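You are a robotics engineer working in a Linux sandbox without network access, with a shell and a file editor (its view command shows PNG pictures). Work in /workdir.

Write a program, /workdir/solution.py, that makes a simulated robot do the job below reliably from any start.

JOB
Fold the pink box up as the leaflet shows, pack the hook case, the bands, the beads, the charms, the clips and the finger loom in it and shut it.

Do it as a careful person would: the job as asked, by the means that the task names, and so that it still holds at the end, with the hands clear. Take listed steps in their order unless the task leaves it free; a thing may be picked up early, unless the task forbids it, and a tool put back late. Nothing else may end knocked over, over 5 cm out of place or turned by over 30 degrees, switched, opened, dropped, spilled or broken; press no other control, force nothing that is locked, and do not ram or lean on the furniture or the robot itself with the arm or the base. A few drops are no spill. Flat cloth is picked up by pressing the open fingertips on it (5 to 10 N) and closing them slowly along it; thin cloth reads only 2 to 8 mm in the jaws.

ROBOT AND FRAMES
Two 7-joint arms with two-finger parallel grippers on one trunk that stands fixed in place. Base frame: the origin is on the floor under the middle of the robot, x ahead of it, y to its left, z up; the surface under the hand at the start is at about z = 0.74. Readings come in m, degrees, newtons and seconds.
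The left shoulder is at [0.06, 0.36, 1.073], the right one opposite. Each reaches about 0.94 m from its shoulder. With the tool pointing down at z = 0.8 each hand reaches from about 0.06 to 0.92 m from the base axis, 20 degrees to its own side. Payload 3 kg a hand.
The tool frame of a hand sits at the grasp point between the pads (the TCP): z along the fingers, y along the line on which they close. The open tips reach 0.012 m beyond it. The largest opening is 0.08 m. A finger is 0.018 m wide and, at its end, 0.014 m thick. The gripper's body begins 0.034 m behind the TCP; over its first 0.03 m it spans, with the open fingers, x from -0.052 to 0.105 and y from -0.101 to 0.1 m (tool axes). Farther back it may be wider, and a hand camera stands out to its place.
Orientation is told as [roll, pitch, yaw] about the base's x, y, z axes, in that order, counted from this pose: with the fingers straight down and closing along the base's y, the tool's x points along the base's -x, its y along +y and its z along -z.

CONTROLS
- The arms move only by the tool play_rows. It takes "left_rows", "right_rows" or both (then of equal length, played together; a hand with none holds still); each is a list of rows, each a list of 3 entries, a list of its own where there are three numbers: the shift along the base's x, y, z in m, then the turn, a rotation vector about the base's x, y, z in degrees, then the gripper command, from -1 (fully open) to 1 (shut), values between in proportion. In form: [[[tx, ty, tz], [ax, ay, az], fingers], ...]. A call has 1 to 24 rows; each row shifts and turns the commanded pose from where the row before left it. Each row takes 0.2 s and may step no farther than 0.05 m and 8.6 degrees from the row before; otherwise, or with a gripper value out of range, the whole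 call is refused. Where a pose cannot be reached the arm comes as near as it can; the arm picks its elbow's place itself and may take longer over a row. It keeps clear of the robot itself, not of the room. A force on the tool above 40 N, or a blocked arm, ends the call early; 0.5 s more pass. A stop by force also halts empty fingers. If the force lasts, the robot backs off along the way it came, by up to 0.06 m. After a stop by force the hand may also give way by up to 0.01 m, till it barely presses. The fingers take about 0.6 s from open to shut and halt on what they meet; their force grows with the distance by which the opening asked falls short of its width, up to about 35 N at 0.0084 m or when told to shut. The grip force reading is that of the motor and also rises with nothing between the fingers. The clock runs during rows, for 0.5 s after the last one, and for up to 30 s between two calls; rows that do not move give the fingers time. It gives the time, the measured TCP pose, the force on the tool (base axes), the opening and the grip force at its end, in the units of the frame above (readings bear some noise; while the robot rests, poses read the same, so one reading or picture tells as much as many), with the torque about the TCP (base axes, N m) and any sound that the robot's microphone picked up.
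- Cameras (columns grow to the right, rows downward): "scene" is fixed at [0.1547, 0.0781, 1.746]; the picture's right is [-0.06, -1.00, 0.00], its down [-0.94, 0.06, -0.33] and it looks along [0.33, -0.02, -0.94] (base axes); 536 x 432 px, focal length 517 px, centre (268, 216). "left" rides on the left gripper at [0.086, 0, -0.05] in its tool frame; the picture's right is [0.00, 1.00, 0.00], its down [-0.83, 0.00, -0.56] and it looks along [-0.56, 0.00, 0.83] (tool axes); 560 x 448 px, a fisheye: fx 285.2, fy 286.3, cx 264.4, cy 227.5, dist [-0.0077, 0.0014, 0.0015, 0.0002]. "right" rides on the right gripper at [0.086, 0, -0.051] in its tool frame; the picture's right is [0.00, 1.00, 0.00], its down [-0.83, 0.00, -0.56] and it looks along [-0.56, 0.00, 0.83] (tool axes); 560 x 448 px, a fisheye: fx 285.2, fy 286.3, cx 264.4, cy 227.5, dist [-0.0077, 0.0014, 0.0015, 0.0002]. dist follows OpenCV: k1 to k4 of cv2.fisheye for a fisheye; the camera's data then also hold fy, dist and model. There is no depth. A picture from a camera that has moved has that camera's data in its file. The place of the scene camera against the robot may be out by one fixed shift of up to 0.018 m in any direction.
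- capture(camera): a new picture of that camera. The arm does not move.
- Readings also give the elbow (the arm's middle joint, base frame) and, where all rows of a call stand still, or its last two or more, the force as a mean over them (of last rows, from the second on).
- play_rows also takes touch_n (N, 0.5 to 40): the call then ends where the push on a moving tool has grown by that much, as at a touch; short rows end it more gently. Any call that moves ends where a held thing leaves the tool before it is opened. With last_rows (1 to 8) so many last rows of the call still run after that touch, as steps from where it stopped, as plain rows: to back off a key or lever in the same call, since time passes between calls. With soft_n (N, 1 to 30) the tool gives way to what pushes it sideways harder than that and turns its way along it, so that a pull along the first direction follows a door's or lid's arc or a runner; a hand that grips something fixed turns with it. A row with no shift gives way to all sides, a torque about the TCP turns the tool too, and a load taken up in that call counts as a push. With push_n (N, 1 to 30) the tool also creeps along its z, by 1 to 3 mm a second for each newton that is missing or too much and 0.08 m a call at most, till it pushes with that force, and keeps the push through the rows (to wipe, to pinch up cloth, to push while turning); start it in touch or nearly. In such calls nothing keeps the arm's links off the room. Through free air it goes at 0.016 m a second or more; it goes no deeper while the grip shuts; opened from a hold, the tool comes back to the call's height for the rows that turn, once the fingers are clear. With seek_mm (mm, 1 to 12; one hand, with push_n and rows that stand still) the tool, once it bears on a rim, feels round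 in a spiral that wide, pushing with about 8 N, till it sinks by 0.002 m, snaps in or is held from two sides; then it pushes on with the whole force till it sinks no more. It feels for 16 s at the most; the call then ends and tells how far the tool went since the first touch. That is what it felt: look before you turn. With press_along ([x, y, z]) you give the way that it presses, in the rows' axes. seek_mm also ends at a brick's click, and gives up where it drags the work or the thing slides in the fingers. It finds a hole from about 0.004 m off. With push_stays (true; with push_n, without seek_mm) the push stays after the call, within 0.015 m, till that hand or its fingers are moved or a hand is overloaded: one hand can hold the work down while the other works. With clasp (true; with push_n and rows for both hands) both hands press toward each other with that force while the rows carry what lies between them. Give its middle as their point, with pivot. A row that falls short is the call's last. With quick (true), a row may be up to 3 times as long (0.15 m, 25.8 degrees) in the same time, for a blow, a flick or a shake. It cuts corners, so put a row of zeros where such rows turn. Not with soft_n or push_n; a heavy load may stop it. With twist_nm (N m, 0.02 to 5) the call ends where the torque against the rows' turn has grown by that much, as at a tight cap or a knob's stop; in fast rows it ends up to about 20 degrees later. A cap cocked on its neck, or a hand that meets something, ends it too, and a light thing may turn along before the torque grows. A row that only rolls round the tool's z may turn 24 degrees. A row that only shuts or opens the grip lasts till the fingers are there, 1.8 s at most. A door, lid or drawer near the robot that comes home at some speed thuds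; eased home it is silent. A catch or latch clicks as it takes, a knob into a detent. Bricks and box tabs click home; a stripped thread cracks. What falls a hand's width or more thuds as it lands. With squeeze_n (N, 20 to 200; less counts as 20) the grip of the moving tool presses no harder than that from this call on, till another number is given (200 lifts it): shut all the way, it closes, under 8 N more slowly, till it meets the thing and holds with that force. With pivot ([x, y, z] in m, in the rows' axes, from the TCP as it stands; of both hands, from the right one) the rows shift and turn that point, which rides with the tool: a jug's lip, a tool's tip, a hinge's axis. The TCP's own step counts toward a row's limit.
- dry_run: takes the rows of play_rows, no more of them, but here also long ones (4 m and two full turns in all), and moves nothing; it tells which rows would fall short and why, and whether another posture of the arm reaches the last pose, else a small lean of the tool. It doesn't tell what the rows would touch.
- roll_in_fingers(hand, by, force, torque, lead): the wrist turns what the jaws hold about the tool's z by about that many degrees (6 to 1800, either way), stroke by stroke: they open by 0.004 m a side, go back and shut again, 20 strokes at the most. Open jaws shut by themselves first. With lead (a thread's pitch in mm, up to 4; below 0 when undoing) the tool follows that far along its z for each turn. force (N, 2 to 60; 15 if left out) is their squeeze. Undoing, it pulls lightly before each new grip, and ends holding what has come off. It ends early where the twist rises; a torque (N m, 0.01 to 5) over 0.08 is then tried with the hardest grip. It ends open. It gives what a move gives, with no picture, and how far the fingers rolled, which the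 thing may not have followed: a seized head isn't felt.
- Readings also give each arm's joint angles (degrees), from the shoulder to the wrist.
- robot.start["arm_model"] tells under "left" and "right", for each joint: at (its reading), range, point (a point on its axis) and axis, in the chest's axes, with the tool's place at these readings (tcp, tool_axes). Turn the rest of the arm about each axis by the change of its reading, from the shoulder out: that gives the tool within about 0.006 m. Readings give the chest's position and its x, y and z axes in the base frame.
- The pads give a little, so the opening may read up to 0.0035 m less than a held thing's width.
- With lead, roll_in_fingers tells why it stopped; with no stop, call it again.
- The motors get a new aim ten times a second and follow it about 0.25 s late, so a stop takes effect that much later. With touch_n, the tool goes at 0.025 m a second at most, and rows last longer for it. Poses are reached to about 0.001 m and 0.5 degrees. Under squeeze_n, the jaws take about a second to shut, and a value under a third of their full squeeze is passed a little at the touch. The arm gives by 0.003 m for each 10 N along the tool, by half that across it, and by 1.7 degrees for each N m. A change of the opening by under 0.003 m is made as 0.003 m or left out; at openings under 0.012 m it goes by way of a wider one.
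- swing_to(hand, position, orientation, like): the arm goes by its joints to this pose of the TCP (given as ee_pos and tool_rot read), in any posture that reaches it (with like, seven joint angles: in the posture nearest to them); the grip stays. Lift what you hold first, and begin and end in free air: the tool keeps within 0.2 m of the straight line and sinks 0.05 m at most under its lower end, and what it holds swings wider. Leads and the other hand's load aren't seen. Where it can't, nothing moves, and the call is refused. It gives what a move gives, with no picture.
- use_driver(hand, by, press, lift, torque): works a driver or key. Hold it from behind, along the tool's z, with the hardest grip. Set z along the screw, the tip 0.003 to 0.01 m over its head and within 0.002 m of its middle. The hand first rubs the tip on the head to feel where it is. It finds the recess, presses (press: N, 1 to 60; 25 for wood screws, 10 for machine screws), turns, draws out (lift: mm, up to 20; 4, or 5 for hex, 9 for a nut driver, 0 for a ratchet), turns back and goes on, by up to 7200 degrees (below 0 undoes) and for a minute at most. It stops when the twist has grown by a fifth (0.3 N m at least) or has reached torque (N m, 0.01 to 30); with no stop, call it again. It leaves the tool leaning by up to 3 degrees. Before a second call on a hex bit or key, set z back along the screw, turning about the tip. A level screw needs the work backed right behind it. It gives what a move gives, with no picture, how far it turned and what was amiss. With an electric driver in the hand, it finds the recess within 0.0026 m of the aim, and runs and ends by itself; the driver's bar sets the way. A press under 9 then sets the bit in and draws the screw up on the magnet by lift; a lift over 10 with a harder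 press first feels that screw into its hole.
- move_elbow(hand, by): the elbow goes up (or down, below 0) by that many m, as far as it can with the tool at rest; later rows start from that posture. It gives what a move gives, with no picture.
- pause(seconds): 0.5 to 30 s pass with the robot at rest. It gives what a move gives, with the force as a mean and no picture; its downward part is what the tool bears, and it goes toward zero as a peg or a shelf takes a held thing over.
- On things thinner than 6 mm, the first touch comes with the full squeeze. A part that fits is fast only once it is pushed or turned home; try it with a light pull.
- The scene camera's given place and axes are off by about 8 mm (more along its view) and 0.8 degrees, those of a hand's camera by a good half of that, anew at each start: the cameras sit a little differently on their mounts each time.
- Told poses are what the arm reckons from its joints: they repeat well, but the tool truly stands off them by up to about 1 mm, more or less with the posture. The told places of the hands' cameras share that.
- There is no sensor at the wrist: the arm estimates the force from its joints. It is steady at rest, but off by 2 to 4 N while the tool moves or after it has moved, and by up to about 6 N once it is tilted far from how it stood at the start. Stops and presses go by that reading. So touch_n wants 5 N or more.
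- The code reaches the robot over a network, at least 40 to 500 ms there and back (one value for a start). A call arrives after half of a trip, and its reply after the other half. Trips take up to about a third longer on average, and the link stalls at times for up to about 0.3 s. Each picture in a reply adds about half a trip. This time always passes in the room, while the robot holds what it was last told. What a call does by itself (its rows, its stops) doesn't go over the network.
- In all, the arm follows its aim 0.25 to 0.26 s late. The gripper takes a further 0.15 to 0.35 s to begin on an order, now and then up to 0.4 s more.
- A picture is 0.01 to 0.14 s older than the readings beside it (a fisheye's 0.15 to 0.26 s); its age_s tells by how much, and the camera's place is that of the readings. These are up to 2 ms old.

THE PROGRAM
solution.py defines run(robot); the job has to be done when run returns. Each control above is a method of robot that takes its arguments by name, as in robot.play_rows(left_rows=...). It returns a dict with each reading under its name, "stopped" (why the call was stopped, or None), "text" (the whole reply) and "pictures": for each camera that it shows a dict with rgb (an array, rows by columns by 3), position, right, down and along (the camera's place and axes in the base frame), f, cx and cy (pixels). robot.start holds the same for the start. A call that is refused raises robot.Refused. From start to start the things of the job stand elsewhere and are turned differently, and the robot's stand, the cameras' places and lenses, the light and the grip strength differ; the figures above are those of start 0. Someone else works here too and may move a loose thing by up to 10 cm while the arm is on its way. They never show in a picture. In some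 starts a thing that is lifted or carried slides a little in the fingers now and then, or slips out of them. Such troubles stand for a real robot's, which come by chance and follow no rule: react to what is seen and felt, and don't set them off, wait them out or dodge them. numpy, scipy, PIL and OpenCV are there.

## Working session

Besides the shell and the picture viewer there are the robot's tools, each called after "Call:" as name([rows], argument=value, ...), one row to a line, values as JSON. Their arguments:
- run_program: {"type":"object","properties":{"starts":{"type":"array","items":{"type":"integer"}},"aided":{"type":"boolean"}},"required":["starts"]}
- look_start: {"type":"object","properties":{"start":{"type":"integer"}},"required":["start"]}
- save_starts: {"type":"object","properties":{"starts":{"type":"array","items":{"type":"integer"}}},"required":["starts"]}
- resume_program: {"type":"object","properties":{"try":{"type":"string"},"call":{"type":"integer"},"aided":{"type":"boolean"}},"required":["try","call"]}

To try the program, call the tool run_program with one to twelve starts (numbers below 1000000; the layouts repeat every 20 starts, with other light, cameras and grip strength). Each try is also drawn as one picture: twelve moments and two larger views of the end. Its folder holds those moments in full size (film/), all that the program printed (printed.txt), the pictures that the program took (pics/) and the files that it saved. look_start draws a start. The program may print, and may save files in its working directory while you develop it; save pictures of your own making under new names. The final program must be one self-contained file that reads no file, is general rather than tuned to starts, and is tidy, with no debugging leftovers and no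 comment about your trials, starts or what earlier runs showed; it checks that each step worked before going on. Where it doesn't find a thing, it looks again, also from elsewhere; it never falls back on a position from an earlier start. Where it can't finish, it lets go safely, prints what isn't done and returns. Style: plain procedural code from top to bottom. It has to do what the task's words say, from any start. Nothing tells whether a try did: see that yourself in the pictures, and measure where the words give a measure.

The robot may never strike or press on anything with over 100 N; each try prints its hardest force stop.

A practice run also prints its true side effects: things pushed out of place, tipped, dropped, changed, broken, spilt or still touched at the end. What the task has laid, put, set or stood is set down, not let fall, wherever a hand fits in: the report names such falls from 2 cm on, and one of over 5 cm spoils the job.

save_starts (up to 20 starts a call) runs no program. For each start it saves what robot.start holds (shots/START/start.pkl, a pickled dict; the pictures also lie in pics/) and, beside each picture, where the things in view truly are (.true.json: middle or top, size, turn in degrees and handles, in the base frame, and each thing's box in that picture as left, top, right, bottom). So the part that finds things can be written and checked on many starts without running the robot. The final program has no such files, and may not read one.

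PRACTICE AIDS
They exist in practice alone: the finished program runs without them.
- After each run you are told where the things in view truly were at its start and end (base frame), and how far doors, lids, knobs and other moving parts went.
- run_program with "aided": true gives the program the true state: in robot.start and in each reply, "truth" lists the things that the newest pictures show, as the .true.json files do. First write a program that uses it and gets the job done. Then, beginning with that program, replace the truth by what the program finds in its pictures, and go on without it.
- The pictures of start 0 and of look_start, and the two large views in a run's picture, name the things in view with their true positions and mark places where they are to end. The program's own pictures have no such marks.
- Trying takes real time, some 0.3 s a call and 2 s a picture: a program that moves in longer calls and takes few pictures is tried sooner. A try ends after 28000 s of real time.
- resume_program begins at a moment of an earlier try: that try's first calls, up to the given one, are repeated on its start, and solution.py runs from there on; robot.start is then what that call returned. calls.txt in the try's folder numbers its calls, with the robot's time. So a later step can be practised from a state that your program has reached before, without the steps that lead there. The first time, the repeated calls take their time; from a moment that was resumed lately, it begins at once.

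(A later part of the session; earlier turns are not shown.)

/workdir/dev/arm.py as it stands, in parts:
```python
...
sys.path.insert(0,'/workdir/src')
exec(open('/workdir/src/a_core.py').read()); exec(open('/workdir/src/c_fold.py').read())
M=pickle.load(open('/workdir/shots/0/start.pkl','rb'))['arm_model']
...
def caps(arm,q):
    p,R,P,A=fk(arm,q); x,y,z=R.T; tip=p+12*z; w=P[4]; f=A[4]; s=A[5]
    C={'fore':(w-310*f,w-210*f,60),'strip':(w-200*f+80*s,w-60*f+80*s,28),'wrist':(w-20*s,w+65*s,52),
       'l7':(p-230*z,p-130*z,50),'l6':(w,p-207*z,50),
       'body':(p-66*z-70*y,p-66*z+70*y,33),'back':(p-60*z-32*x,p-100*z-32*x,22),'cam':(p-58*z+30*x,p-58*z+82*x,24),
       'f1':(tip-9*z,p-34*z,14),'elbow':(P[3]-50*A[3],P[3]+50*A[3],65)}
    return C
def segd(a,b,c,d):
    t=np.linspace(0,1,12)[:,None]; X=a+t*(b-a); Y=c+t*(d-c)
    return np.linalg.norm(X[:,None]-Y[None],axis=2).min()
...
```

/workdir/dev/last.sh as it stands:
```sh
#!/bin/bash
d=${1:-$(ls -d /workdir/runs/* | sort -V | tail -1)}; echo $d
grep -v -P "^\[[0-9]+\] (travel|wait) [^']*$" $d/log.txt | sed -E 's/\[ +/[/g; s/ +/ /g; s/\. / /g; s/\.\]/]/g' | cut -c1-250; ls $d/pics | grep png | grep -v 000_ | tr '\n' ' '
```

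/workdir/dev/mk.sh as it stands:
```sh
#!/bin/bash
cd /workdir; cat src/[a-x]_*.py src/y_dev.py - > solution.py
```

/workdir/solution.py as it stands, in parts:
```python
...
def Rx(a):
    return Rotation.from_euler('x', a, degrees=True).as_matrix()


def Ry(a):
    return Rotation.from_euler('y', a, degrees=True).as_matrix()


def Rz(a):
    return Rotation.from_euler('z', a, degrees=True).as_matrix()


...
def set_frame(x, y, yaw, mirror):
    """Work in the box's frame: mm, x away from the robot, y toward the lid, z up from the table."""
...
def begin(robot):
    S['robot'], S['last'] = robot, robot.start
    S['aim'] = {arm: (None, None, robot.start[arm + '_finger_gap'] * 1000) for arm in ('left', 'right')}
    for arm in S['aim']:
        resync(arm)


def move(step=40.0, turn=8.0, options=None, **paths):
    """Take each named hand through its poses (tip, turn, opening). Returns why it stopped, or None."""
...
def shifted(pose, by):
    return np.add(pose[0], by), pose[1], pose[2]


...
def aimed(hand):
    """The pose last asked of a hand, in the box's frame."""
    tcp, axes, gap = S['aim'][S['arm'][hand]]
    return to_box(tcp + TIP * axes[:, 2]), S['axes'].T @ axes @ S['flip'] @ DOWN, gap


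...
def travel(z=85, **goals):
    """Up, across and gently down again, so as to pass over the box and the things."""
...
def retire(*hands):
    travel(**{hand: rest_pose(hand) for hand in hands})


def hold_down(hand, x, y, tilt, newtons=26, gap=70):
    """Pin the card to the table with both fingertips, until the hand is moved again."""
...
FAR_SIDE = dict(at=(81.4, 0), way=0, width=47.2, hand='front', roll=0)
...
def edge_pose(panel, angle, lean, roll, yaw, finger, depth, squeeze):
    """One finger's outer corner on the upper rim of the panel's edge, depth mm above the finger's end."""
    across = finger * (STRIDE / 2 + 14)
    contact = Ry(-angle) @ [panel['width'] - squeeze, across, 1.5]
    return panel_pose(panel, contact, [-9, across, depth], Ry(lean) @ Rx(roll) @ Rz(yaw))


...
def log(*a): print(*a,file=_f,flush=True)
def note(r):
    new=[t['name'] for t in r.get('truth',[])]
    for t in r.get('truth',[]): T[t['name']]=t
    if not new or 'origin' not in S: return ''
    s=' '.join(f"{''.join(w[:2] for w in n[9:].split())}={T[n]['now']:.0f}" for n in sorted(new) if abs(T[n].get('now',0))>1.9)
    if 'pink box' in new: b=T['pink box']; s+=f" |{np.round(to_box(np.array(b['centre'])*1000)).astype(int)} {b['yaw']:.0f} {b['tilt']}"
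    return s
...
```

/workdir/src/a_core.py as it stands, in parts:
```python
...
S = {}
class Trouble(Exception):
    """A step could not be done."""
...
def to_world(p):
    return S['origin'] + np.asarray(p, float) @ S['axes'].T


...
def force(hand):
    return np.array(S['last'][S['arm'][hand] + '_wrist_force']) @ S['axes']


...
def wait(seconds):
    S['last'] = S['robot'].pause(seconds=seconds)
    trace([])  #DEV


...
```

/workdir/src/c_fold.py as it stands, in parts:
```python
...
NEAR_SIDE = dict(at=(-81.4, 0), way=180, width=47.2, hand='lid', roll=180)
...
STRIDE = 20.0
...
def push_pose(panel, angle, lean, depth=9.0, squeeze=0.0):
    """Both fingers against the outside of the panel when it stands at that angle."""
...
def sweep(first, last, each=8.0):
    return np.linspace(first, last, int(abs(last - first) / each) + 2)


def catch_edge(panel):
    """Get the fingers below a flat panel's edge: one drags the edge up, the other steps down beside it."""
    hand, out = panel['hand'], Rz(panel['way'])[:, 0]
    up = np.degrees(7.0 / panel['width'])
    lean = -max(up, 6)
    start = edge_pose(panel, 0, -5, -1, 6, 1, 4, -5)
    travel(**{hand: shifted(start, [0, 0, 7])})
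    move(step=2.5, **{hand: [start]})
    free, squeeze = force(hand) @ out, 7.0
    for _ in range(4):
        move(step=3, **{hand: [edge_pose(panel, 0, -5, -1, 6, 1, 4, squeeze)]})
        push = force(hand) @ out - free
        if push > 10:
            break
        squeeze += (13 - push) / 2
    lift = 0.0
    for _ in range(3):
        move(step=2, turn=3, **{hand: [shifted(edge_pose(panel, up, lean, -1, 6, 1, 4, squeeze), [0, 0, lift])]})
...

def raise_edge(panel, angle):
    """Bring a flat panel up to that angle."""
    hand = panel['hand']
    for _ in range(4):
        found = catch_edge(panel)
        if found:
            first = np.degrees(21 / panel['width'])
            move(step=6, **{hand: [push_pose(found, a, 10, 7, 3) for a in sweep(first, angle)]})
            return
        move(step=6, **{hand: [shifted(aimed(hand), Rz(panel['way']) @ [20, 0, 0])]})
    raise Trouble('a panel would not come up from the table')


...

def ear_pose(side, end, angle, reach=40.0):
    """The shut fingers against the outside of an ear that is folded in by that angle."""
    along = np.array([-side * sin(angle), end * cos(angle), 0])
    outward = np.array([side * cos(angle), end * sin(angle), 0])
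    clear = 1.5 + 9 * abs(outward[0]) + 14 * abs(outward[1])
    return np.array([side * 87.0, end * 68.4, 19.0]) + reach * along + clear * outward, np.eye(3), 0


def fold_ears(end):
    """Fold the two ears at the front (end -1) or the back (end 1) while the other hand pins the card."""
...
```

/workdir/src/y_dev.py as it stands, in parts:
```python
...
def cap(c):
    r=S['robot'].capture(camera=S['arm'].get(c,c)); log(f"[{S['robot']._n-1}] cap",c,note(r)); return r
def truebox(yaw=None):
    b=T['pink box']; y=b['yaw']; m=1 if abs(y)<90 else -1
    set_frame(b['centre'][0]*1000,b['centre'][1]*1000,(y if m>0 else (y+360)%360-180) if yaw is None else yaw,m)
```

Call:
run_program(starts=[0,9,16], aided=true)

```text
start 0: the program ran to its end; ended at 80 s after 34 calls; force stops 2, the hardest at 49 N; side effects: none; picture: runs/023_start0/film.png
truly, at the start (base frame, m): pink box middle [0.547, -0.035, 0.741], turned -3.0 degrees; hook case middle [0.468, -0.328, 0.748], turned 177.0 degrees; pink box inside top [0.547, -0.034, 0.743], turned -3.0 degrees; bands middle [0.43, 0.358, 0.75], turned -51.0 degrees; beads middle [0.73, 0.337, 0.75], turned 147.0 degrees; charms middle [0.5, 0.336, 0.75], turned 171.0 degrees; clips middle [0.497, -0.255, 0.748], turned -115.0 degrees; finger loom middle [0.58, -0.271, 0.751], turned -18.0 degrees; pink box wall top middle [0.54, -0.157, 0.741], turned to -0.0 degrees (shut 90.0, open 0.0); pink box inner wall middle [0.538, -0.184, 0.741], turned to 0.0 degrees (shut 90.0, open 0.0); pink box front wall middle [0.541, -0.13, 0.741], turned to -0.0 degrees (shut 90.0, open 0.0); pink box lid flap middle [0.563, 0.235, 0.741], turned to 0.0 degrees (shut 90.0, open 0.0); pink box left front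 ear middle [0.436, -0.126, 0.741], turned to -0.0 degrees (shut 90.0, open 0.0); pink box right front ear middle [0.646, -0.139, 0.741], turned to -0.0 degrees (shut 90.0, open 0.0); pink box lid middle [0.558, 0.15, 0.741], turned to 0.0 degrees (shut 90.0, open 0.0); pink box left side middle [0.442, -0.029, 0.741], turned to -0.0 degrees (shut 90.0, open 0.0)
truly, at the end (base frame, m): pink box middle [0.473, -0.018, 0.742], turned -80.0 degrees; hook case middle [0.468, -0.328, 0.748], turned 177.0 degrees; pink box inside top [0.475, -0.017, 0.743], turned -80.0 degrees; bands middle [0.43, 0.358, 0.75], turned -51.0 degrees; beads middle [0.73, 0.337, 0.75], turned 147.0 degrees; charms middle [0.5, 0.336, 0.75], turned 171.0 degrees; clips middle [0.497, -0.255, 0.748], turned -115.0 degrees; finger loom middle [0.58, -0.271, 0.751], turned -18.0 degrees; pink box right side middle [0.49, -0.114, 0.759], turned to 46.7 degrees (shut 90.0, open 0.0); pink box left back ear middle [0.55, 0.094, 0.759], turned to 0.1 degrees (shut 90.0, open 0.0); pink box right back ear middle [0.583, -0.098, 0.759], turned to 0.3 degrees (shut 90.0, open 0.0); pink box right front ear middle [0.394, -0.131, 0.759], turned to -0.1 degrees (shut 90.0, open 0.0); pink box left lid wing middle [0.642, 0.108, 0.742], turned to 0.0 degrees (shut 90.0, open 0.0); pink box left side middle [0.457, 0.078, 0.759], turned to 47.8 degrees (shut 90.0, open 0.0); pink box right lid wing middle [0.675, -0.079, 0.742], turned to 0.2 degrees (shut 90.0, open 0.0); pink box back wall middle [0.567, -0.002, 0.742], turned to -0.2 degrees (shut 90.0, open 0.0)
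truly, parts that move: pink box wall top turns from 90 (shut) to 0 (open) degrees: -0 at the start, -0 to -0 on the way, -0 at the end; pink box inner wall turns from 90 (shut) to 0 (open) degrees: 0 at the start, 0 to 0 on the way, -0 at the end; pink box front wall turns from 90 (shut) to 0 (open) degrees: -0 at the start, -0 to 0.2 on the way, 0.2 at the end; pink box lid flap turns from 90 (shut) to 0 (open) degrees: 0 at the start, 0 to 0 on the way, 0 at the end; pink box left front ear turns from 90 (shut) to 0 (open) degrees: -0 at the start, -0 to -0 on the way, 0 at the end; pink box right front ear turns from 90 (shut) to 0 (open) degrees: -0 at the start, -0.1 to -0 on the way, -0.1 at the end; pink box lid turns from 90 (shut) to 0 (open) degrees: 0 at the start, 0 to 0 on the way, 0 at the end; pink box left side turns from 90 (shut) to 0 (open) degrees: -0 at the start, -0 to 79.1 on the way, 47.8 at the end

start 9: the program ran to its end; ended at 70 s after 32 calls; force stops 2, the hardest at 51 N; side effects: none; picture: runs/023_start9/film.png
truly, at the start (base frame, m): pink box middle [0.469, 0.052, 0.741], turned 2.0 degrees; hook case middle [0.499, -0.255, 0.748], turned -94.0 degrees; pink box inside top [0.469, 0.053, 0.743], turned 2.0 degrees; bands middle [0.357, 0.463, 0.75], turned 56.0 degrees; beads middle [0.456, 0.556, 0.75], turned 76.0 degrees; charms middle [0.464, 0.417, 0.75], turned -15.0 degrees; clips middle [0.311, -0.136, 0.748], turned -26.0 degrees; finger loom middle [0.425, -0.198, 0.751], turned -59.0 degrees; pink box lid flap middle [0.459, 0.322, 0.741], turned to 0.0 degrees (shut 90.0, open 0.0); pink box right front ear middle [0.577, -0.042, 0.741], turned to -0.0 degrees (shut 90.0, open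 0.0); pink box left lid wing middle [0.367, 0.236, 0.741], turned to 0.0 degrees (shut 90.0, open 0.0); pink box lid middle [0.462, 0.237, 0.741], turned to -0.0 degrees (shut 90.0, open 0.0); pink box right side middle [0.574, 0.055, 0.741], turned to -0.0 degrees (shut 90.0, open 0.0); pink box front wall middle [0.472, -0.044, 0.741], turned to -0.0 degrees (shut 90.0, open 0.0); pink box wall top middle [0.473, -0.07, 0.741], turned to -0.0 degrees (shut 90.0, open 0.0); pink box inner wall middle [0.474, -0.097, 0.741], turned to 0.0 degrees (shut 90.0, open 0.0)
truly, at the end (base frame, m): pink box middle [0.44, 0.067, 0.742], turned -57.0 degrees; hook case middle [0.499, -0.255, 0.748], turned -94.0 degrees; pink box inside top [0.441, 0.068, 0.743], turned -57.0 degrees; bands middle [0.357, 0.463, 0.75], turned 56.0 degrees; beads middle [0.456, 0.556, 0.75], turned 76.0 degrees; charms middle [0.464, 0.417, 0.75], turned -15.0 degrees; clips middle [0.311, -0.136, 0.748], turned -26.0 degrees; finger loom middle [0.425, -0.198, 0.751], turned -59.0 degrees; pink box right front ear middle [0.411, -0.068, 0.758], turned to -0.1 degrees (shut 90.0, open 0.0); pink box left back ear middle [0.466, 0.2, 0.759], turned to 0.1 degrees (shut 90.0, open 0.0); pink box right side middle [0.493, -0.015, 0.758], turned to 45.7 degrees (shut 90.0, open 0.0); pink box left lid wing middle [0.546, 0.249, 0.742], turned to 0.7 degrees (shut 90.0, open 0.0); pink box left side middle [0.386, 0.149, 0.759], turned to 46.3 degrees (shut 90.0, open 0.0); pink box front wall middle [0.36, 0.015, 0.742], turned to 0.7 degrees (shut 90.0, open 0.0); pink box wall top middle [0.337, 0.0, 0.742], turned to -0.2 degrees (shut 90.0, open 0.0); pink box inner wall middle [0.315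, -0.014, 0.742], turned to -0.1 degrees (shut 90.0, open 0.0)
truly, parts that move: pink box lid flap turns from 90 (shut) to 0 (open) degrees: 0 at the start, 0 to 0 on the way, 0 at the end; pink box right front ear turns from 90 (shut) to 0 (open) degrees: -0 at the start, -0.1 to -0 on the way, -0.1 at the end; pink box left lid wing turns from 90 (shut) to 0 (open) degrees: 0 at the start, 0 to 0.7 on the way, 0.7 at the end; pink box lid turns from 90 (shut) to 0 (open) degrees: -0 at the start, -0 to -0 on the way, -0 at the end; pink box right side turns from 90 (shut) to 0 (open) degrees: -0 at the start, -0 to 66.9 on the way, 45.7 at the end; pink box front wall turns from 90 (shut) to 0 (open) degrees: -0 at the start, -0 to 0.7 on the way, 0.7 at the end; pink box wall top turns from 90 (shut) to 0 (open) degrees: -0 at the start, -0.2 to -0 on the way, -0.2 at the end; pink box inner wall turns from 90 (shut) to 0 (open) degrees: 0 at the start, -0.1 to 0 on the way, -0.1 at the end

start 16: the program crashed; ended at 69 s after 40 calls; force stops 1, the hardest at 40 N; side effects: kit box is still touched; picture: runs/023_start16/film.png
truly, at the start (base frame, m): pink box middle [0.405, -0.016, 0.741], turned 18.0 degrees; hook case middle [0.463, -0.296, 0.748], turned 59.0 degrees; pink box inside top [0.405, -0.015, 0.743], turned 18.0 degrees; bands middle [0.323, 0.355, 0.75], turned 44.0 degrees; beads middle [0.513, 0.381, 0.75], turned 28.0 degrees; charms middle [0.395, 0.431, 0.75], turned 53.0 degrees; clips middle [0.541, -0.209, 0.748], turned 124.0 degrees; finger loom middle [0.371, -0.287, 0.751], turned 32.0 degrees; pink box right lid wing middle [0.436, 0.192, 0.741], turned to 0.0 degrees (shut 90.0, open 0.0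); pink box right back ear middle [0.475, 0.107, 0.741], turned to 0.0 degrees (shut 90.0, open 0.0); pink box inner wall middle [0.452, -0.157, 0.741], turned to -0.0 degrees (shut 90.0, open 0.0); leaflet middle [0.752, 0.091, 0.873], turned -91.0 degrees; pink box wall top middle [0.444, -0.132, 0.741], turned to -0.0 degrees (shut 90.0, open 0.0); pink box lid flap middle [0.32, 0.241, 0.741], turned to 0.0 degrees (shut 90.0, open 0.0); pink box right front ear middle [0.536, -0.076, 0.741], turned to -0.0 degrees (shut 90.0, open 0.0); pink box lid middle [0.347, 0.16, 0.741], turned to -0.0 degrees (shut 90.0, open 0.0)
truly, at the end (base frame, m): pink box middle [0.408, -0.016, 0.741], turned 18.0 degrees; hook case middle [0.463, -0.296, 0.748], turned 59.0 degrees; pink box inside top [0.407, -0.015, 0.743], turned 18.0 degrees; bands middle [0.323, 0.355, 0.75], turned 44.0 degrees; beads middle [0.513, 0.381, 0.75], turned 28.0 degrees; charms middle [0.395, 0.431, 0.75], turned 53.0 degrees; clips middle [0.541, -0.209, 0.748], turned 124.0 degrees; pink box right side middle [0.505, 0.016, 0.752], turned to 26.5 degrees (shut 90.0, open 0.0); pink box left side middle [0.308, -0.05, 0.742], turned to 0.1 degrees (shut 90.0, open 0.0); pink box right back ear middle [0.475, 0.106, 0.752], turned to 0.0 degrees (shut 90.0, open 0.0); pink box left back ear middle [0.278, 0.04, 0.742], turned to 0.1 degrees (shut 90.0, open 0.0); pink box back wall middle [0.378, 0.074, 0.741], turned to 0.0 degrees (shut 90.0, open 0.0); pink box right front ear middle [0.536, -0.076, 0.752], turned to -0.0 degrees (shut 90.0, open 0.0); pink box front wall middle [0.438, -0.107, 0.742], turned to 0.0 degrees (shut 90.0, open 0.0); pink box left front ear middle [0.339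, -0.142, 0.742], turned to -0.0 degrees (shut 90.0, open 0.0); pink box wall top middle [0.447, -0.132, 0.742], turned to -0.0 degrees (shut 90.0, open 0.0)
truly, parts that move: pink box right lid wing turns from 90 (shut) to 0 (open) degrees: 0 at the start, 0 to 0 on the way, 0 at the end; pink box right back ear turns from 90 (shut) to 0 (open) degrees: 0 at the start, 0 to 0 on the way, 0 at the end; pink box inner wall turns from 90 (shut) to 0 (open) degrees: -0 at the start, -0 to -0 on the way, -0 at the end; pink box wall top turns from 90 (shut) to 0 (open) degrees: -0 at the start, -0 to -0 on the way, -0 at the end; pink box lid flap turns from 90 (shut) to 0 (open) degrees: 0 at the start, 0 to 0 on the way, 0 at the end; pink box right front ear turns from 90 (shut) to 0 (open) degrees: -0 at the start, -0 to -0 on the way, -0 at the end; pink box lid turns from 90 (shut) to 0 (open) degrees: -0 at the start, -0 to -0 on the way, -0 at the end; pink box left side turns from 90 (shut) to 0 (open) degrees: -0 at the start, -0 to 0.3 on the way, 0.1 at the end
Traceback (most recent call last):
  File "solution.py", line 323, in run
    fold_pair(FAR_SIDE,NEAR_SIDE,140)
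    ~~~~~~~~~^^^^^^^^^^^^^^^^^^^^^^^^
  File "solution.py", line 267, in fold_pair
    raise_edge(near, 60)
    ~~~~~~~~~~^^^^^^^^^^
  File "solution.py", line 249, in raise_edge
    raise Trouble('a panel would not come up from the table')
<run_path>.Trouble: a panel would not come up from the table
```

```bash
cd /workdir; for d in $(ls -d runs/* | sort -V | tail -3); do dev/last.sh $d; done
```

```text
runs/023_start0
[2] hold_down l[-52 -0 7] F[0 4 16] g70 |[0 -1 1] -3 0
[3] hold_down l[-52 -0 6.8] F[-1 6 28] g70 |[0 -1 1] -3 0
[5] catch_edge f[144.9 1.9 0.5] F[-1 1 2] g20 |[0 -1 1] -3 0
[6] catch_edge f[137.4 0.5 1.6] F[15 2 0] g20 |[-1 -1 1] -3 0
[7] catch_edge f[136.5 0.5 7.3] F[12 1 -3] g20 risi=7 |[-1 -1 1] -3 0
[8] catch_edge f[136.4 0.5 8.7] F[12 1 -3] g20 risi=9 |[-1 -1 1] -3 0
[9] catch_edge f[132.9 -1.6 10.5] F[15 -3 -3] g20 risi=16 |[-2 -2 1] -4 0
[10] raise_edge f[111.6 -1 32.9] F[7 -1 3] g20 risi=60 |[-2 -2 1] -4 0
[11] ease_off f[134.7 -0.3 7.3] F[1 0 1] g20 risi=27 |[-2 -2 1] -4 0
[12] ease_off f[143.4 -0 12 ] F[1 0 0] g20 risi=27 |[-2 -2 1] -4 0
[15] hold_down f[48.6 0.8 5.6] F[-3 -2 12] g69 risi=27 |[-2 -1 1] -4 0
[16] hold_down f[49.6 1.7 5.2] F[-7 -4 24] g69 risi=27 |[-1 -1 1] -4 0
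[18] catch_edge l[-145.3 -1.3 1.2] F[0 1 3] g20 risi=27 |[0 0 1] -4 0
[19] catch_edge l[-137.8 -1.3 1.5] F[-9 1 5] g20 risi=27 |[1 0 1] -3 0
[20] catch_edge l[-136.9 -1.3 1.5] F[-12 1 5] g20 risi=27 |[2 0 1] -3 0
[21] catch_edge l[-134.9 -1.2 5.1] F[-7 -1 -1] g20 lesi=4 risi=27 |[4 0 1] -3 0
[22] catch_edge l[-134.2 -1.1 7.6] F[-10 0 -2] g20 lesi=6 risi=27 |[4 0 1] -3 0
[23] catch_edge l[-133.5 -1.1 8.7] F[-11 -2 -2] g20 lesi=8 risi=27 |[5 0 1] -4 0
[24] catch_edge l[-128.9 0.4 8.3] F[-14 2 -3] g20 lesi=14 risi=27 |[7 0 1] -4 0
[25] raise_edge l[-108.4 -0.7 31.1] F[-6 -1 3] g20 lesi=58 risi=27 |[7 0 1] -4 0
[26] ease_off l[-135.5 0.8 6.9] F[3 2 1] g20 lesi=26 risi=27 |[6 0 1] -4 0
[27] ease_off l[-143.1 0.2 12 ] F[2 1 0] g20 lesi=26 risi=27 |[6 0 1] -4 0
[29] fold_pair f[92.7 -4.8 40.1] F[4 -1 0] g20 l[-90.2 -1.5 28.6] F[-3 0 0] g20 ['stopped in row 22 (right hand): the force on the tool passed its limit at 46 N (the readings are from after the stop); the commanded pose is now the measured on'] lesi=
[31] ease_off f[92.9 -6.8 41 ] F[4 -1 -1] g20 l[-88.4 -2.4 21.3] F[-3 0 1] g20 ['stopped in row 4 (right hand): the force on the tool passed its limit at 49 N (the readings are from after the stop); the commanded pose is now the measured one'] lesi=7
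[32] ease_off f[100.1 -7.5 44.8] F[4 -1 -1] g20 l[-96.2 -2.6 24.1] F[-1 0 -1] g20 lesi=66 risi=58 |[3 -6 41] -4 7
[34] cap scene lesi=48 risi=47 |[-75 13 2] -80 0
046_scene.png runs/023_start9
[2] hold_down l[-51.9 -0.7 7.2] F[1 4 16] g70 |[0 0 1] 2 0
[3] hold_down l[-51.8 -0.7 7.1] F[0 5 28] g70 |[0 0 1] 2 0
[5] catch_edge f[145.2 1.3 1.4] F[0 0 2] g20 |[0 0 1] 2 0
[6] catch_edge f[137.4 0.3 2.8] F[12 3 0] g20 |[-1 -1 1] 2 0
[7] catch_edge f[136.7 0.3 8.1] F[9 1 0] g20 risi=7 |[-1 -1 1] 2 0
[8] catch_edge f[133.4 -2.3 9.3] F[14 0 0] g20 risi=15 |[-2 -2 1] 2 0
[9] raise_edge f[112.9 -1 33.4] F[7 0 3] g20 risi=58 |[-2 -2 1] 2 0
[10] ease_off f[134.6 -0.2 7.9] F[0 1 0] g20 risi=27 |[-2 -2 1] 2 0
[11] ease_off f[142.5 -0.4 11.9] F[1 1 -1] g20 risi=27 |[-2 -2 1] 2 0
[14] hold_down f[48.6 0.5 6.5] F[-2 -2 14] g70 risi=27 |[-2 -1 1] 2 0
[15] hold_down f[49 0.8 6.3] F[-7 -5 25] g70 risi=27 |[-1 0 1] 2 0
[17] catch_edge l[-145.9 -0.9 1.4] F[0 1 7] g20 risi=27 |[-1 0 1] 2 0
[18] catch_edge l[-138.3 -2.2 1.3] F[-15 0 10] g19 risi=27 |[0 0 1] 2 0
[19] catch_edge l[-136.7 -1.8 5.4] F[-9 -1 2] g20 lesi=4 risi=27 |[2 1 1] 2 0
[20] catch_edge l[-135.3 -1.7 7.6] F[-11 0 1] g20 lesi=7 risi=27 |[3 1 1] 2 0
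[21] catch_edge l[-135 -1.8 9.4] F[-12 0 0] g20 lesi=9 risi=27 |[3 1 1] 2 0
[22] catch_edge l[-130.7 -1.1 8.8] F[-13 1 2] g20 lesi=14 risi=27 |[5 1 1] 2 0
[23] raise_edge l[-109.2 -1.4 30 ] F[-5 -1 2] g20 lesi=57 risi=27 |[6 0 1] 2 0
[24] ease_off l[-135.1 -0 6.1] F[1 0 1] g20 lesi=26 risi=27 |[5 1 1] 2 0
[25] ease_off l[-142.7 -0.6 10.2] F[0 0 1] g20 lesi=26 risi=27 |[5 1 1] 2 0
[27] fold_pair f[94.1 -4.8 41.3] F[3 1 0] g20 l[-88.7 -2.1 28.3] F[0 0 0] g20 ['stopped in row 22 (left hand): the force on the tool passed its limit at 47 N (the readings are from after the stop); the commanded pose is now the measured one'] bawa=-2
[29] ease_off f[94.9 -6.5 40.5] F[5 2 0] g20 l[-86.8 -2.4 22.3] F[-3 -1 0] g20 ['stopped in row 4 (right hand): the force on the tool passed its limit at 51 N (the readings are from after the stop); the commanded pose is now the measured one'] bawa=-
[30] ease_off f[102.2 -6.3 45 ] F[3 2 0] g20 l[-94.7 -1.8 25.8] F[-1 0 -1] g20 bawa=-2 lesi=68 risi=55 |[4 -2 42] 1 7
[32] cap scene lesi=46 risi=46 |[-28 16 2] -57 0
042_scene.png runs/023_start16
[2] hold_down l[-51.3 -0.4 7.3] F[0 4 19] g70 |[0 0 1] 18 0
[3] hold_down l[-51.3 -0.4 7.2] F[1 6 29] g70 |[0 0 1] 18 0
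[5] catch_edge f[145.7 1.8 1.2] F[0 1 3] g20 |[1 -1 1] 18 0
[6] catch_edge f[137.3 0.8 1.9] F[11 2 -2] g20 |[-1 -1 1] 19 0
[7] catch_edge f[136.4 0.8 7.4] F[8 0 -1] g20 risi=7 |[-2 -2 1] 19 0
[8] catch_edge f[135.4 0.8 9.2] F[11 0 -2] g20 risi=9 |[-2 -2 1] 19 0
[9] catch_edge f[131.6 -1.2 10.3] F[15 -1 -1] g20 risi=16 |[-4 -2 1] 18 0
[10] raise_edge f[110.9 0.1 32.5] F[6 0 4] g20 risi=58 |[-4 -2 1] 18 0
[11] ease_off f[135.4 0.2 7 ] F[-1 1 0] g20 risi=27 |[-4 -2 1] 18 0
[12] ease_off f[142.8 0.4 10.7] F[1 1 0] g20 risi=27 |[-4 -2 1] 18 0
[15] hold_down f[49.2 0.8 6 ] F[-4 -1 17] g70 risi=27 |[-3 -2 1] 18 0
[16] hold_down f[49.2 0.8 5.9] F[-8 -3 28] g70 risi=27 |[-3 -1 1] 18 0
[18] catch_edge l[-145.6 -1.4 -0.1] F[0 1 0] g20 risi=27 |[-2 -2 1] 18 0
[19] catch_edge l[-144.9 -1.3 0.3] F[-26 3 2] g19 risi=27 |[-2 -2 1] 18 0
[20] catch_edge l[-144.5 -0.5 1.6] F[-24 -4 -11] g20 risi=27 |[-2 -2 1] 18 0
[21] catch_edge l[-136.9 -1.8 6.6] F[1 1 0] g20 ['stopped in row 3 (right hand): the force on the tool passed its limit at 40 N (the readings are from after the stop); the commanded pose is now the measured one'] risi=26 |[0 -1 1] 18 0
[22] raise_edge l[-157.5 -1.4 6.4] F[0 1 0] g20 risi=26 |[0 -1 1] 18 0
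[24] catch_edge l[-146 -0.2 0.2] F[-2 1 0] g20 risi=26 |[0 -1 1] 18 0
[25] catch_edge l[-144.5 -0.8 0.6] F[-24 0 0] g20 risi=26 |[0 -1 1] 18 0
[26] catch_edge l[-144.4 -0.1 2 ] F[-22 -3 -11] g20 risi=26 |[0 -1 1] 18 0
[27] catch_edge l[-134.1 -0.8 13.6] F[0 0 0] g20 risi=26 |[2 -2 1] 18 0
[28] raise_edge l[-152.9 -0.8 13.9] F[1 1 0] g20 risi=26 |[2 -2 1] 18 0
[30] catch_edge l[-146.1 -0.6 0.4] F[-1 1 2] g20 risi=26 |[2 -2 1] 18 0
[31] catch_edge l[-144.1 -0.1 0.7] F[-24 0 2] g20 risi=26 |[2 -2 1] 18 0
[32] catch_edge l[-144.4 0.3 1.8] F[-23 -3 -12] g20 risi=26 |[2 -2 1] 18 0
[33] catch_edge l[-133.8 -0.3 13.9] F[-2 -2 -2] g20 risi=26 |[2 -1 1] 18 0
[34] raise_edge l[-153.3 -0.7 14 ] F[0 0 0] g20 risi=26 |[2 -1 1] 18 0
[36] catch_edge l[-145.7 -0.5 0.8] F[1 -1 1] g20 risi=26 |[2 -1 1] 18 0
[37] catch_edge l[-144.3 0 1 ] F[-23 0 3] g19 risi=26 |[2 -1 1] 18 0
[38] catch_edge l[-144 0.5 2 ] F[-24 -5 -10] g20 risi=26 |[3 -1 1] 18 0
[39] catch_edge l[-133.6 -0.4 14.4] F[0 0 0] g20 risi=26 |[3 -1 1] 18 0
[40] raise_edge l[-154 -0 13.6] F[1 0 0] g20 risi=26 |[3 -1 1] 18 0
```

```bash
cd /workdir; cat > /tmp/t.py <<'E'
exec(open('/workdir/dev/arm.py').read())
import json
np.set_printoptions(precision=0,suppress=True,linewidth=200)
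for run in ('023_start0','023_start9','023_start16'):
  for l in open(f'/workdir/runs/{run}/joints.txt'):
    r=json.loads(l)
    if r['n'] in (3,7,10,16,22,25,27,29):
        Q={a:np.array(r[a+'_joint angles']) for a in ('left','right')}
        C={a:caps(a,Q[a]) for a in Q}
        best=min((round(segd(a[0],a[1],b[0],b[1])-a[2]-b[2]),n,k) for n,a in C['right'].items() for k,b in C['left'].items())
        print(run[4:],r['n'],Q['left'],Q['right'],best)
E
python3 /tmp/t.py
```

```text
start0 3 [ 73.  43. -34. 122. -66.  -1. 114.] [ 19.  -2.   4. 132.   0.  50.  23.] (71, 'body', 'wrist')
start0 7 [ 73.  43. -34. 122. -66.  -1. 114.] [ 28.  50.  -0.  94. -11.  30.  34.] (-20, 'wrist', 'strip')
start0 10 [ 73.  43. -34. 122. -66.  -1. 114.] [21. 50.  8. 86. -1. 53. 30.] (5, 'cam', 'strip')
start0 16 [ 49.  17.  -1. 139. -22.  18.  66.] [20. 52. 10. 85.  4. 64. 28.] (61, 'cam', 'strip')
start0 22 [ 36.  33.  10. 124.  -1.  31.  48.] [20. 53. 10. 85.  4. 64. 28.] (30, 'strip', 'l7')
start0 25 [ 54.  29.  -8. 132. -14.  13.  58.] [20. 53. 10. 85.  4. 63. 28.] (52, 'cam', 'back')
start0 27 [ 59.  30. -10. 136. -16.   8.  63.] [20. 53. 10. 85.  4. 63. 28.] (86, 'cam', 'back')
start0 29 [ 67.  33. -23. 131. -37.   5.  81.] [19. 52.  9. 80.  3. 66. 28.] (73, 'cam', 'strip')
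start9 3 [-82. -44. 133. 148. -14. -16.  80.] [ 27.  14.   5. 106.  -2.  61.  33.] (185, 'cam', 'l7')
start9 7 [-82. -44. 133. 148. -14. -16.  80.] [ 37.  48.   0.  98. -13.  29.  42.] (42, 'wrist', 'l7')
start9 10 [-82. -44. 133. 148. -14. -16.  80.] [29. 54.  9. 83. -2. 52. 34.] (82, 'cam', 'back')
start9 16 [-88. -28. 146. 145.  54.  24.  17.] [27. 50. 13. 90.  4. 60. 33.] (56, 'strip', 'l7')
start9 22 [-76. -34. 138. 145.  68.  19.   4.] [28. 51. 13. 90.  4. 59. 33.] (67, 'cam', 'back')
start9 25 [-73. -33. 142. 147.  72.  11.   4.] [28. 50. 13. 90.  4. 59. 33.] (86, 'cam', 'back')
start9 27 [-84. -32. 148. 147.  56.  -4.  14.] [27. 50. 12. 85.  3. 63. 33.] (83, 'cam', 'back')
start9 29 [-87. -32. 150. 146.  55.  -4.  13.] [27. 49. 12. 87.  3. 61. 33.] (80, 'cam', 'back')
start16 3 [108.  41. -45. 139. -14.   9. 103.] [ 10.  -7.   6. 129.   1.  58.  16.] (235, 'cam', 'l7')
start16 7 [108.  41. -44. 139. -14.  10. 103.] [ 33.  39.   5. 116. -23.  18.  35.] (-8, 'wrist', 'strip')
start16 10 [108.  41. -44. 139. -14.   9. 103.] [ 24.  38.  16. 110. -10.  43.  27.] (8, 'cam', 'strip')
start16 16 [109.  17. -40. 144.   3.  23.  86.] [ 23.  41.  18. 110.  -4.  53.  24.] (36, 'cam', 'strip')
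start16 22 [ 82.  28. -14. 136.  41.  24.  53.] [ 23.  41.  17. 110.  -4.  53.  24.] (61, 'wrist', 'l7')
start16 25 [ 82.  29. -15. 136.  37.  21.  56.] [ 23.  41.  17. 110.  -4.  53.  24.] (58, 'cam', 'back')
start16 27 [ 79.  27. -15. 136.  38.  24.  54.] [ 23.  41.  17. 110.  -4.  53.  24.] (40, 'wrist', 'l7')
start16 29 [ 80.  27. -13. 138.  34.  20.  60.] [ 23.  41.  17. 110.  -4.  53.  24.] (63, 'cam', 'back')
```

```bash
cd /workdir; dev/mk.sh <<'E'
def run(robot):
    begin(robot); set_frame(547,-35,-3.4,1); note(robot.start)
    hold_down('lid', 0, 25, Rx(-15)@Rz(-90), 32)
    hold=aimed('lid')
    P=dict(FAR_SIDE,at=(81.4,-10))
    P2=dict(FAR_SIDE,at=(81.4,-10))
    def test(tag,pose):
        log(tag)
        travel(front=shifted(pose,[12,0,7])); move(step=3,front=[shifted(pose,[11,0,0.5])])
        for d in ([0,0,.5],[0,6,.5],[0,12,.5],[0,18,.5],[0,6,.5],[0,-6,.5]):
            move(step=2.5,front=[shifted(pose,d)])
    test('corner',shifted(edge_pose(P,0,-3,-1,6,1,4,6),[10,0,0]) if 0 else edge_pose(dict(FAR_SIDE,at=(81.4,-125+0)),0,-3,-1,6,1,4,6)) if 0 else None
    retire('lid')
    hold_down('lid', -45, 0, Ry(-20), 32)
    test('corner',edge_pose(FAR_SIDE,0,-3,-1,6,1,4,5))
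    test('flat',edge_pose(FAR_SIDE,0,-3,0,0,0,4,5))
E
python3 - <<'E'
s=open('/workdir/solution.py').read()
import re
s=s.replace("    hold_down('lid', 0, 25, Rx(-15)@Rz(-90), 32)\n    hold=aimed('lid')\n","").replace("    retire('lid')\n    hold_down('lid', -45","    hold_down('lid', -45")
open('/workdir/solution.py','w').write(s)
E
```

```text
(no output)
```

Call:
run_program(starts=[0], aided=true)

```text
start 0: the program ran to its end; ended at 35 s after 19 calls; force stops 0; side effects: kit box is still touched; kit box right side is still touched; picture: runs/024_start0/film.png
truly, at the start (base frame, m): pink box middle [0.547, -0.035, 0.741], turned -3.0 degrees; hook case middle [0.468, -0.328, 0.748], turned 177.0 degrees; pink box inside top [0.547, -0.034, 0.743], turned -3.0 degrees; bands middle [0.43, 0.358, 0.75], turned -51.0 degrees; beads middle [0.73, 0.337, 0.75], turned 147.0 degrees; charms middle [0.5, 0.336, 0.75], turned 171.0 degrees; clips middle [0.497, -0.255, 0.748], turned -115.0 degrees; finger loom middle [0.58, -0.271, 0.751], turned -18.0 degrees; pink box wall top middle [0.54, -0.157, 0.741], turned to -0.0 degrees (shut 90.0, open 0.0); pink box inner wall middle [0.538, -0.184, 0.741], turned to 0.0 degrees (shut 90.0, open 0.0); pink box front wall middle [0.541, -0.13, 0.741], turned to -0.0 degrees (shut 90.0, open 0.0); pink box lid flap middle [0.563, 0.235, 0.741], turned to 0.0 degrees (shut 90.0, open 0.0); pink box left front ear middle [0.436, -0.126, 0.741], turned to -0.0 degrees (shut 90.0, open 0.0); pink box right front ear middle [0.646, -0.139, 0.741], turned to -0.0 degrees (shut 90.0, open 0.0); pink box lid middle [0.558, 0.15, 0.741], turned to 0.0 degrees (shut 90.0, open 0.0); pink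 box left side middle [0.442, -0.029, 0.741], turned to -0.0 degrees (shut 90.0, open 0.0)
truly, at the end (base frame, m): pink box middle [0.544, -0.042, 0.741], turned -6.0 degrees; hook case middle [0.468, -0.328, 0.748], turned 177.0 degrees; pink box inside top [0.544, -0.04, 0.743], turned -6.0 degrees; bands middle [0.43, 0.358, 0.75], turned -51.0 degrees; beads middle [0.73, 0.337, 0.75], turned 147.0 degrees; charms middle [0.5, 0.336, 0.75], turned 171.0 degrees; clips middle [0.497, -0.255, 0.748], turned -115.0 degrees; finger loom middle [0.58, -0.271, 0.751], turned -18.0 degrees; pink box right side middle [0.648, -0.053, 0.742], turned to 0.8 degrees (shut 90.0, open 0.0); pink box left side middle [0.439, -0.031, 0.741], turned to 0.1 degrees (shut 90.0, open 0.0); pink box right back ear middle [0.658, 0.041, 0.742], turned to 0.1 degrees (shut 90.0, open 0.0); pink box back wall middle [0.554, 0.053, 0.741], turned to 0.1 degrees (shut 90.0, open 0.0); pink box front wall middle [0.534, -0.137, 0.742], turned to 0.0 degrees (shut 90.0, open 0.0); pink box left back ear middle [0.449, 0.063, 0.742], turned to 0.1 degrees (shut 90.0, open 0.0); pink box right front ear middle [0.638, -0.15, 0.742], turned to -0.0 degrees (shut 90.0, open 0.0); pink box left front ear middle [0.429, -0.128, 0.742], turned to 0.0 degrees (shut 90.0, open 0.0)
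truly, parts that move: pink box wall top turns from 90 (shut) to 0 (open) degrees: -0 at the start, -0 to -0 on the way, -0 at the end; pink box inner wall turns from 90 (shut) to 0 (open) degrees: 0 at the start, 0 to 0 on the way, -0 at the end; pink box front wall turns from 90 (shut) to 0 (open) degrees: -0 at the start, -0 to -0 on the way, 0 at the end; pink box lid flap turns from 90 (shut) to 0 (open) degrees: 0 at the start, 0 to 0 on the way, 0 at the end; pink box left front ear turns from 90 (shut) to 0 (open) degrees: -0 at the start, -0 to -0 on the way, 0 at the end; pink box right front ear turns from 90 (shut) to 0 (open) degrees: -0 at the start, -0 to -0 on the way, -0 at the end; pink box lid turns from 90 (shut) to 0 (open) degrees: 0 at the start, 0 to 0 on the way, 0 at the end; pink box left side turns from 90 (shut) to 0 (open) degrees: -0 at the start, -0 to 0.1 on the way, 0.1 at the end
```

```bash
cd /workdir; dev/last.sh
```

```text
/workdir/runs/024_start0
[2] hold_down l[-45 -0.1 5.6] F[-1 5 15] g70 |[0 0 1] -3 0
[3] hold_down l[-45 -0.2 5.4] F[-5 9 30] g70 |[0 -1 1] -3 0
corner
[5] test f[146.1 1.5 1 ] F[2 0 0] g20 |[0 -1 1] -3 0
[6] test f[138.6 0.8 1.6] F[9 1 0] g20 |[0 -1 1] -3 0
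[7] test f[138.6 3.5 1.1] F[6 -6 0] g19 |[0 0 1] -3 0
[8] test f[138.5 9.3 0.9] F[6 -6 -2] g20 |[0 0 1] -3 0
[9] test f[138.2 15.3 1.1] F[6 -6 -2] g20 |[0 0 1] -3 0
[10] test f[138.2 9.5 2.1] F[8 5 -3] g21 |[-1 -3 1] -4 0
[11] test f[137.8 -1.9 2.9] F[8 8 -2] g21 risi=3 |[-3 -7 1] -6 0
flat
[13] test f[143.8 -0.1 0.3] F[1 -1 0] g20 |[-3 -7 1] -6 0
[14] test f[135.5 -0.4 1.2] F[8 2 -1] g20 |[-3 -7 1] -6 0
[15] test f[135.8 3.3 0.8] F[7 -3 -2] g20 |[-2 -6 1] -5 0
[16] test f[135.9 8.8 0.4] F[5 -5 -2] g20 |[-2 -5 1] -5 0
[17] test f[136 14.5 0.7] F[5 -5 -2] g20 |[-2 -4 1] -4 0
[18] test f[135.4 8.3 1.5] F[6 4 -1] g21 |[-3 -6 1] -5 0
[19] test f[134.9 -4.1 1.7] F[5 3 0] g21 |[-3 -7 1] -6 0
```

```bash
cd /workdir; grep -E "^\[(28|29|31)\]" runs/023_start0/log.txt | cut -c1-400;  grep -E "^\[(26|27|29)\]" runs/023_start9/log.txt | cut -c1-400; ls runs/023_start0/film; python3 -c "
from PIL import Image
import glob
f=sorted(glob.glob('runs/023_start0/film/*'))[-4:]
W=Image.new('RGB',(1280,800))
for i,n in enumerate(f): W.paste(Image.open(n),((i%2)*640,(i//2)*400))
W.save('view/a.png')"
```

```text
[28] travel f[138.1   0.5   8.8] F[ 3 -2 -1] g20 l[-138.2    0.4    8.8] F[1 1 0] g20  lesi=26 risi=27 |[3 0 2] -4 0
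[29] fold_pair f[92.7 -4.8 40.1] F[ 4 -1  0] g20 l[-90.2  -1.5  28.6] F[-3  0  0] g20 ['stopped in row 22 (right hand): the force on the tool passed its limit at 46 N (the readings are from after the stop); the commanded pose is now the measured on'] lesi=75 risi=68 |[ 2 -4 38] -4 4
[31] ease_off f[92.9 -6.8 41. ] F[ 4 -1 -1] g20 l[-88.4  -2.4  21.3] F[-3  0  1] g20 ['stopped in row 4 (right hand): the force on the tool passed its limit at 49 N (the readings are from after the stop); the commanded pose is now the measured one'] lesi=79 risi=66 |[ 2 -6 35] -4 7
[26] travel f[138.2   0.4   8.5] F[0 1 0] g20 l[-138.7   -1.2    7.7] F[0 2 0] g20  lesi=26 risi=27 |[3 0 1] 2 0
[27] fold_pair f[94.1 -4.8 41.3] F[3 1 0] g20 l[-88.7  -2.1  28.3] F[0 0 0] g20 ['stopped in row 22 (left hand): the force on the tool passed its limit at 47 N (the readings are from after the stop); the commanded pose is now the measured one'] bawa=-2 lesi=76 risi=67 |[ 3 -2 38] 1 5
[29] ease_off f[94.9 -6.5 40.5] F[5 2 0] g20 l[-86.8  -2.4  22.3] F[-3 -1  0] g20 ['stopped in row 4 (right hand): the force on the tool passed its limit at 51 N (the readings are from after the stop); the commanded pose is now the measured one'] bawa=-2 lesi=79 risi=67 |[ 4 -3 34] 1 6
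00_0s.png
01_6s.png
02_17s.png
03_22s.png
04_28s.png
05_34s.png
06_48s.png
07_55s.png
08_60s.png
09_73s.png
10_79s.png
11_80s.png
```

View /workdir/view/a.png

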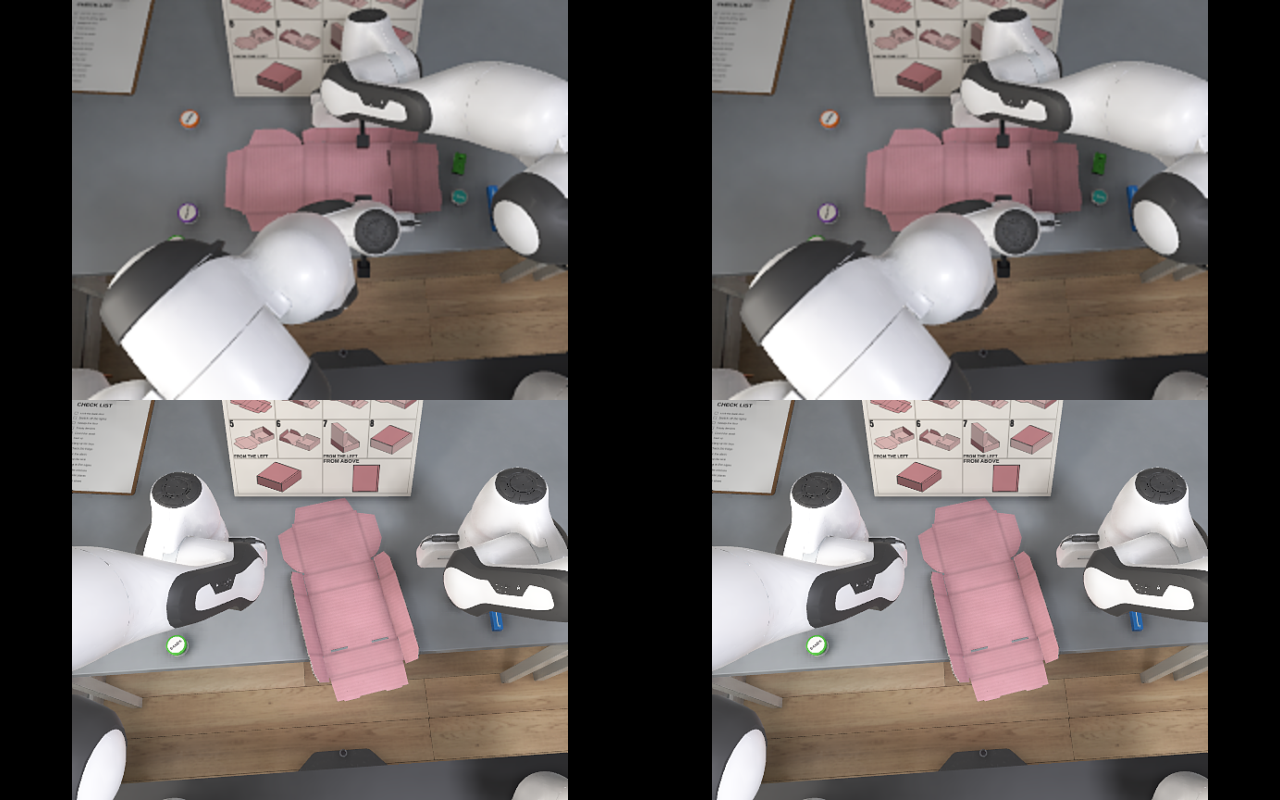

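```bash
cd /workdir; python3 - <<'E'
s=open('src/c_fold.py').read()
i=s.index('def raise_edge'); j=s.index('def ear_pose')
s=s[:i]+'''def raise_edge(panel, angle, lean):
    """Bring a flat panel up to that angle, the hand leaning out more as it goes. Notes where the card has slid."""
    hand = panel['hand']
    for _ in range(4):
        found = catch_edge(panel)
        if found:
            first = np.degrees(21 / panel['width'])
            move(step=7, **{hand: [push_pose(found, a, np.interp(a, [30, 100], [5, lean]), 7, 3)
                                   for a in sweep(first, angle)]})
            S['origin'] = to_world([*(np.subtract(found['at'], panel['at'])), 0])
            return
        move(step=6, **{hand: [shifted(aimed(hand), Rz(panel['way']) @ [20, 0, 0])]})
    raise Trouble('a panel would not come up from the table')


def ease_off(panels, angle, leans):
    """Let the panels spring back under the fingers."""
    back = sweep(angle, 0.45 * angle, 14)
    move(step=14, **{p['hand']: [push_pose(p, a, lean, 9, -3) for a in back] + [push_pose(p, back[-1], lean, 9, -14)]
                     for p, lean in zip(panels, leans)})


def fold_pair(far, near, angle):
    """Start two opposite panels in turn, then bend both well past upright, each hand backing the other."""
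    y = far['at'][1]
    hold_down('lid', -55, y, Ry(-25))
    raise_edge(far, 105, 24)
    ease_off([far], 105, [24])
    travel(front=(np.array([90.0, y, 85]), Ry(24), 70), lid=(np.array([-150.0, y, 85]), Ry(-5), STRIDE))
    hold_down('front', 35, y, Ry(22))
    raise_edge(near, 105, 15)
    ease_off([near], 105, [15])
    travel(**{p['hand']: push_pose(p, 45, 0, 9, -10) for p in (far, near)})
    move(step=7, **{p['hand']: [push_pose(p, a, np.interp(a, [75, 120], [0, lean])) for a in sweep(45, angle)]
                    for p, lean in ((far, 30), (near, 16))})
    wait(8)
    ease_off([far, near], angle, [30, 16])


'''+s[j:]
s=s.replace('''    free, squeeze = force(hand) @ out, 7.0
''','''    free, squeeze = force(hand) @ out, 7.0
''')
open('src/c_fold.py','w').write(s)
E
dev/mk.sh <<'E'
def run(robot):
    begin(robot); note(robot.start); truebox()
    fold_pair(FAR_SIDE,NEAR_SIDE,143)
    truebox()
    fold_ears(-1)
    fold_ears(1)
    retire('front','lid')
    cap('scene')
E
```

```text
(no output)
```

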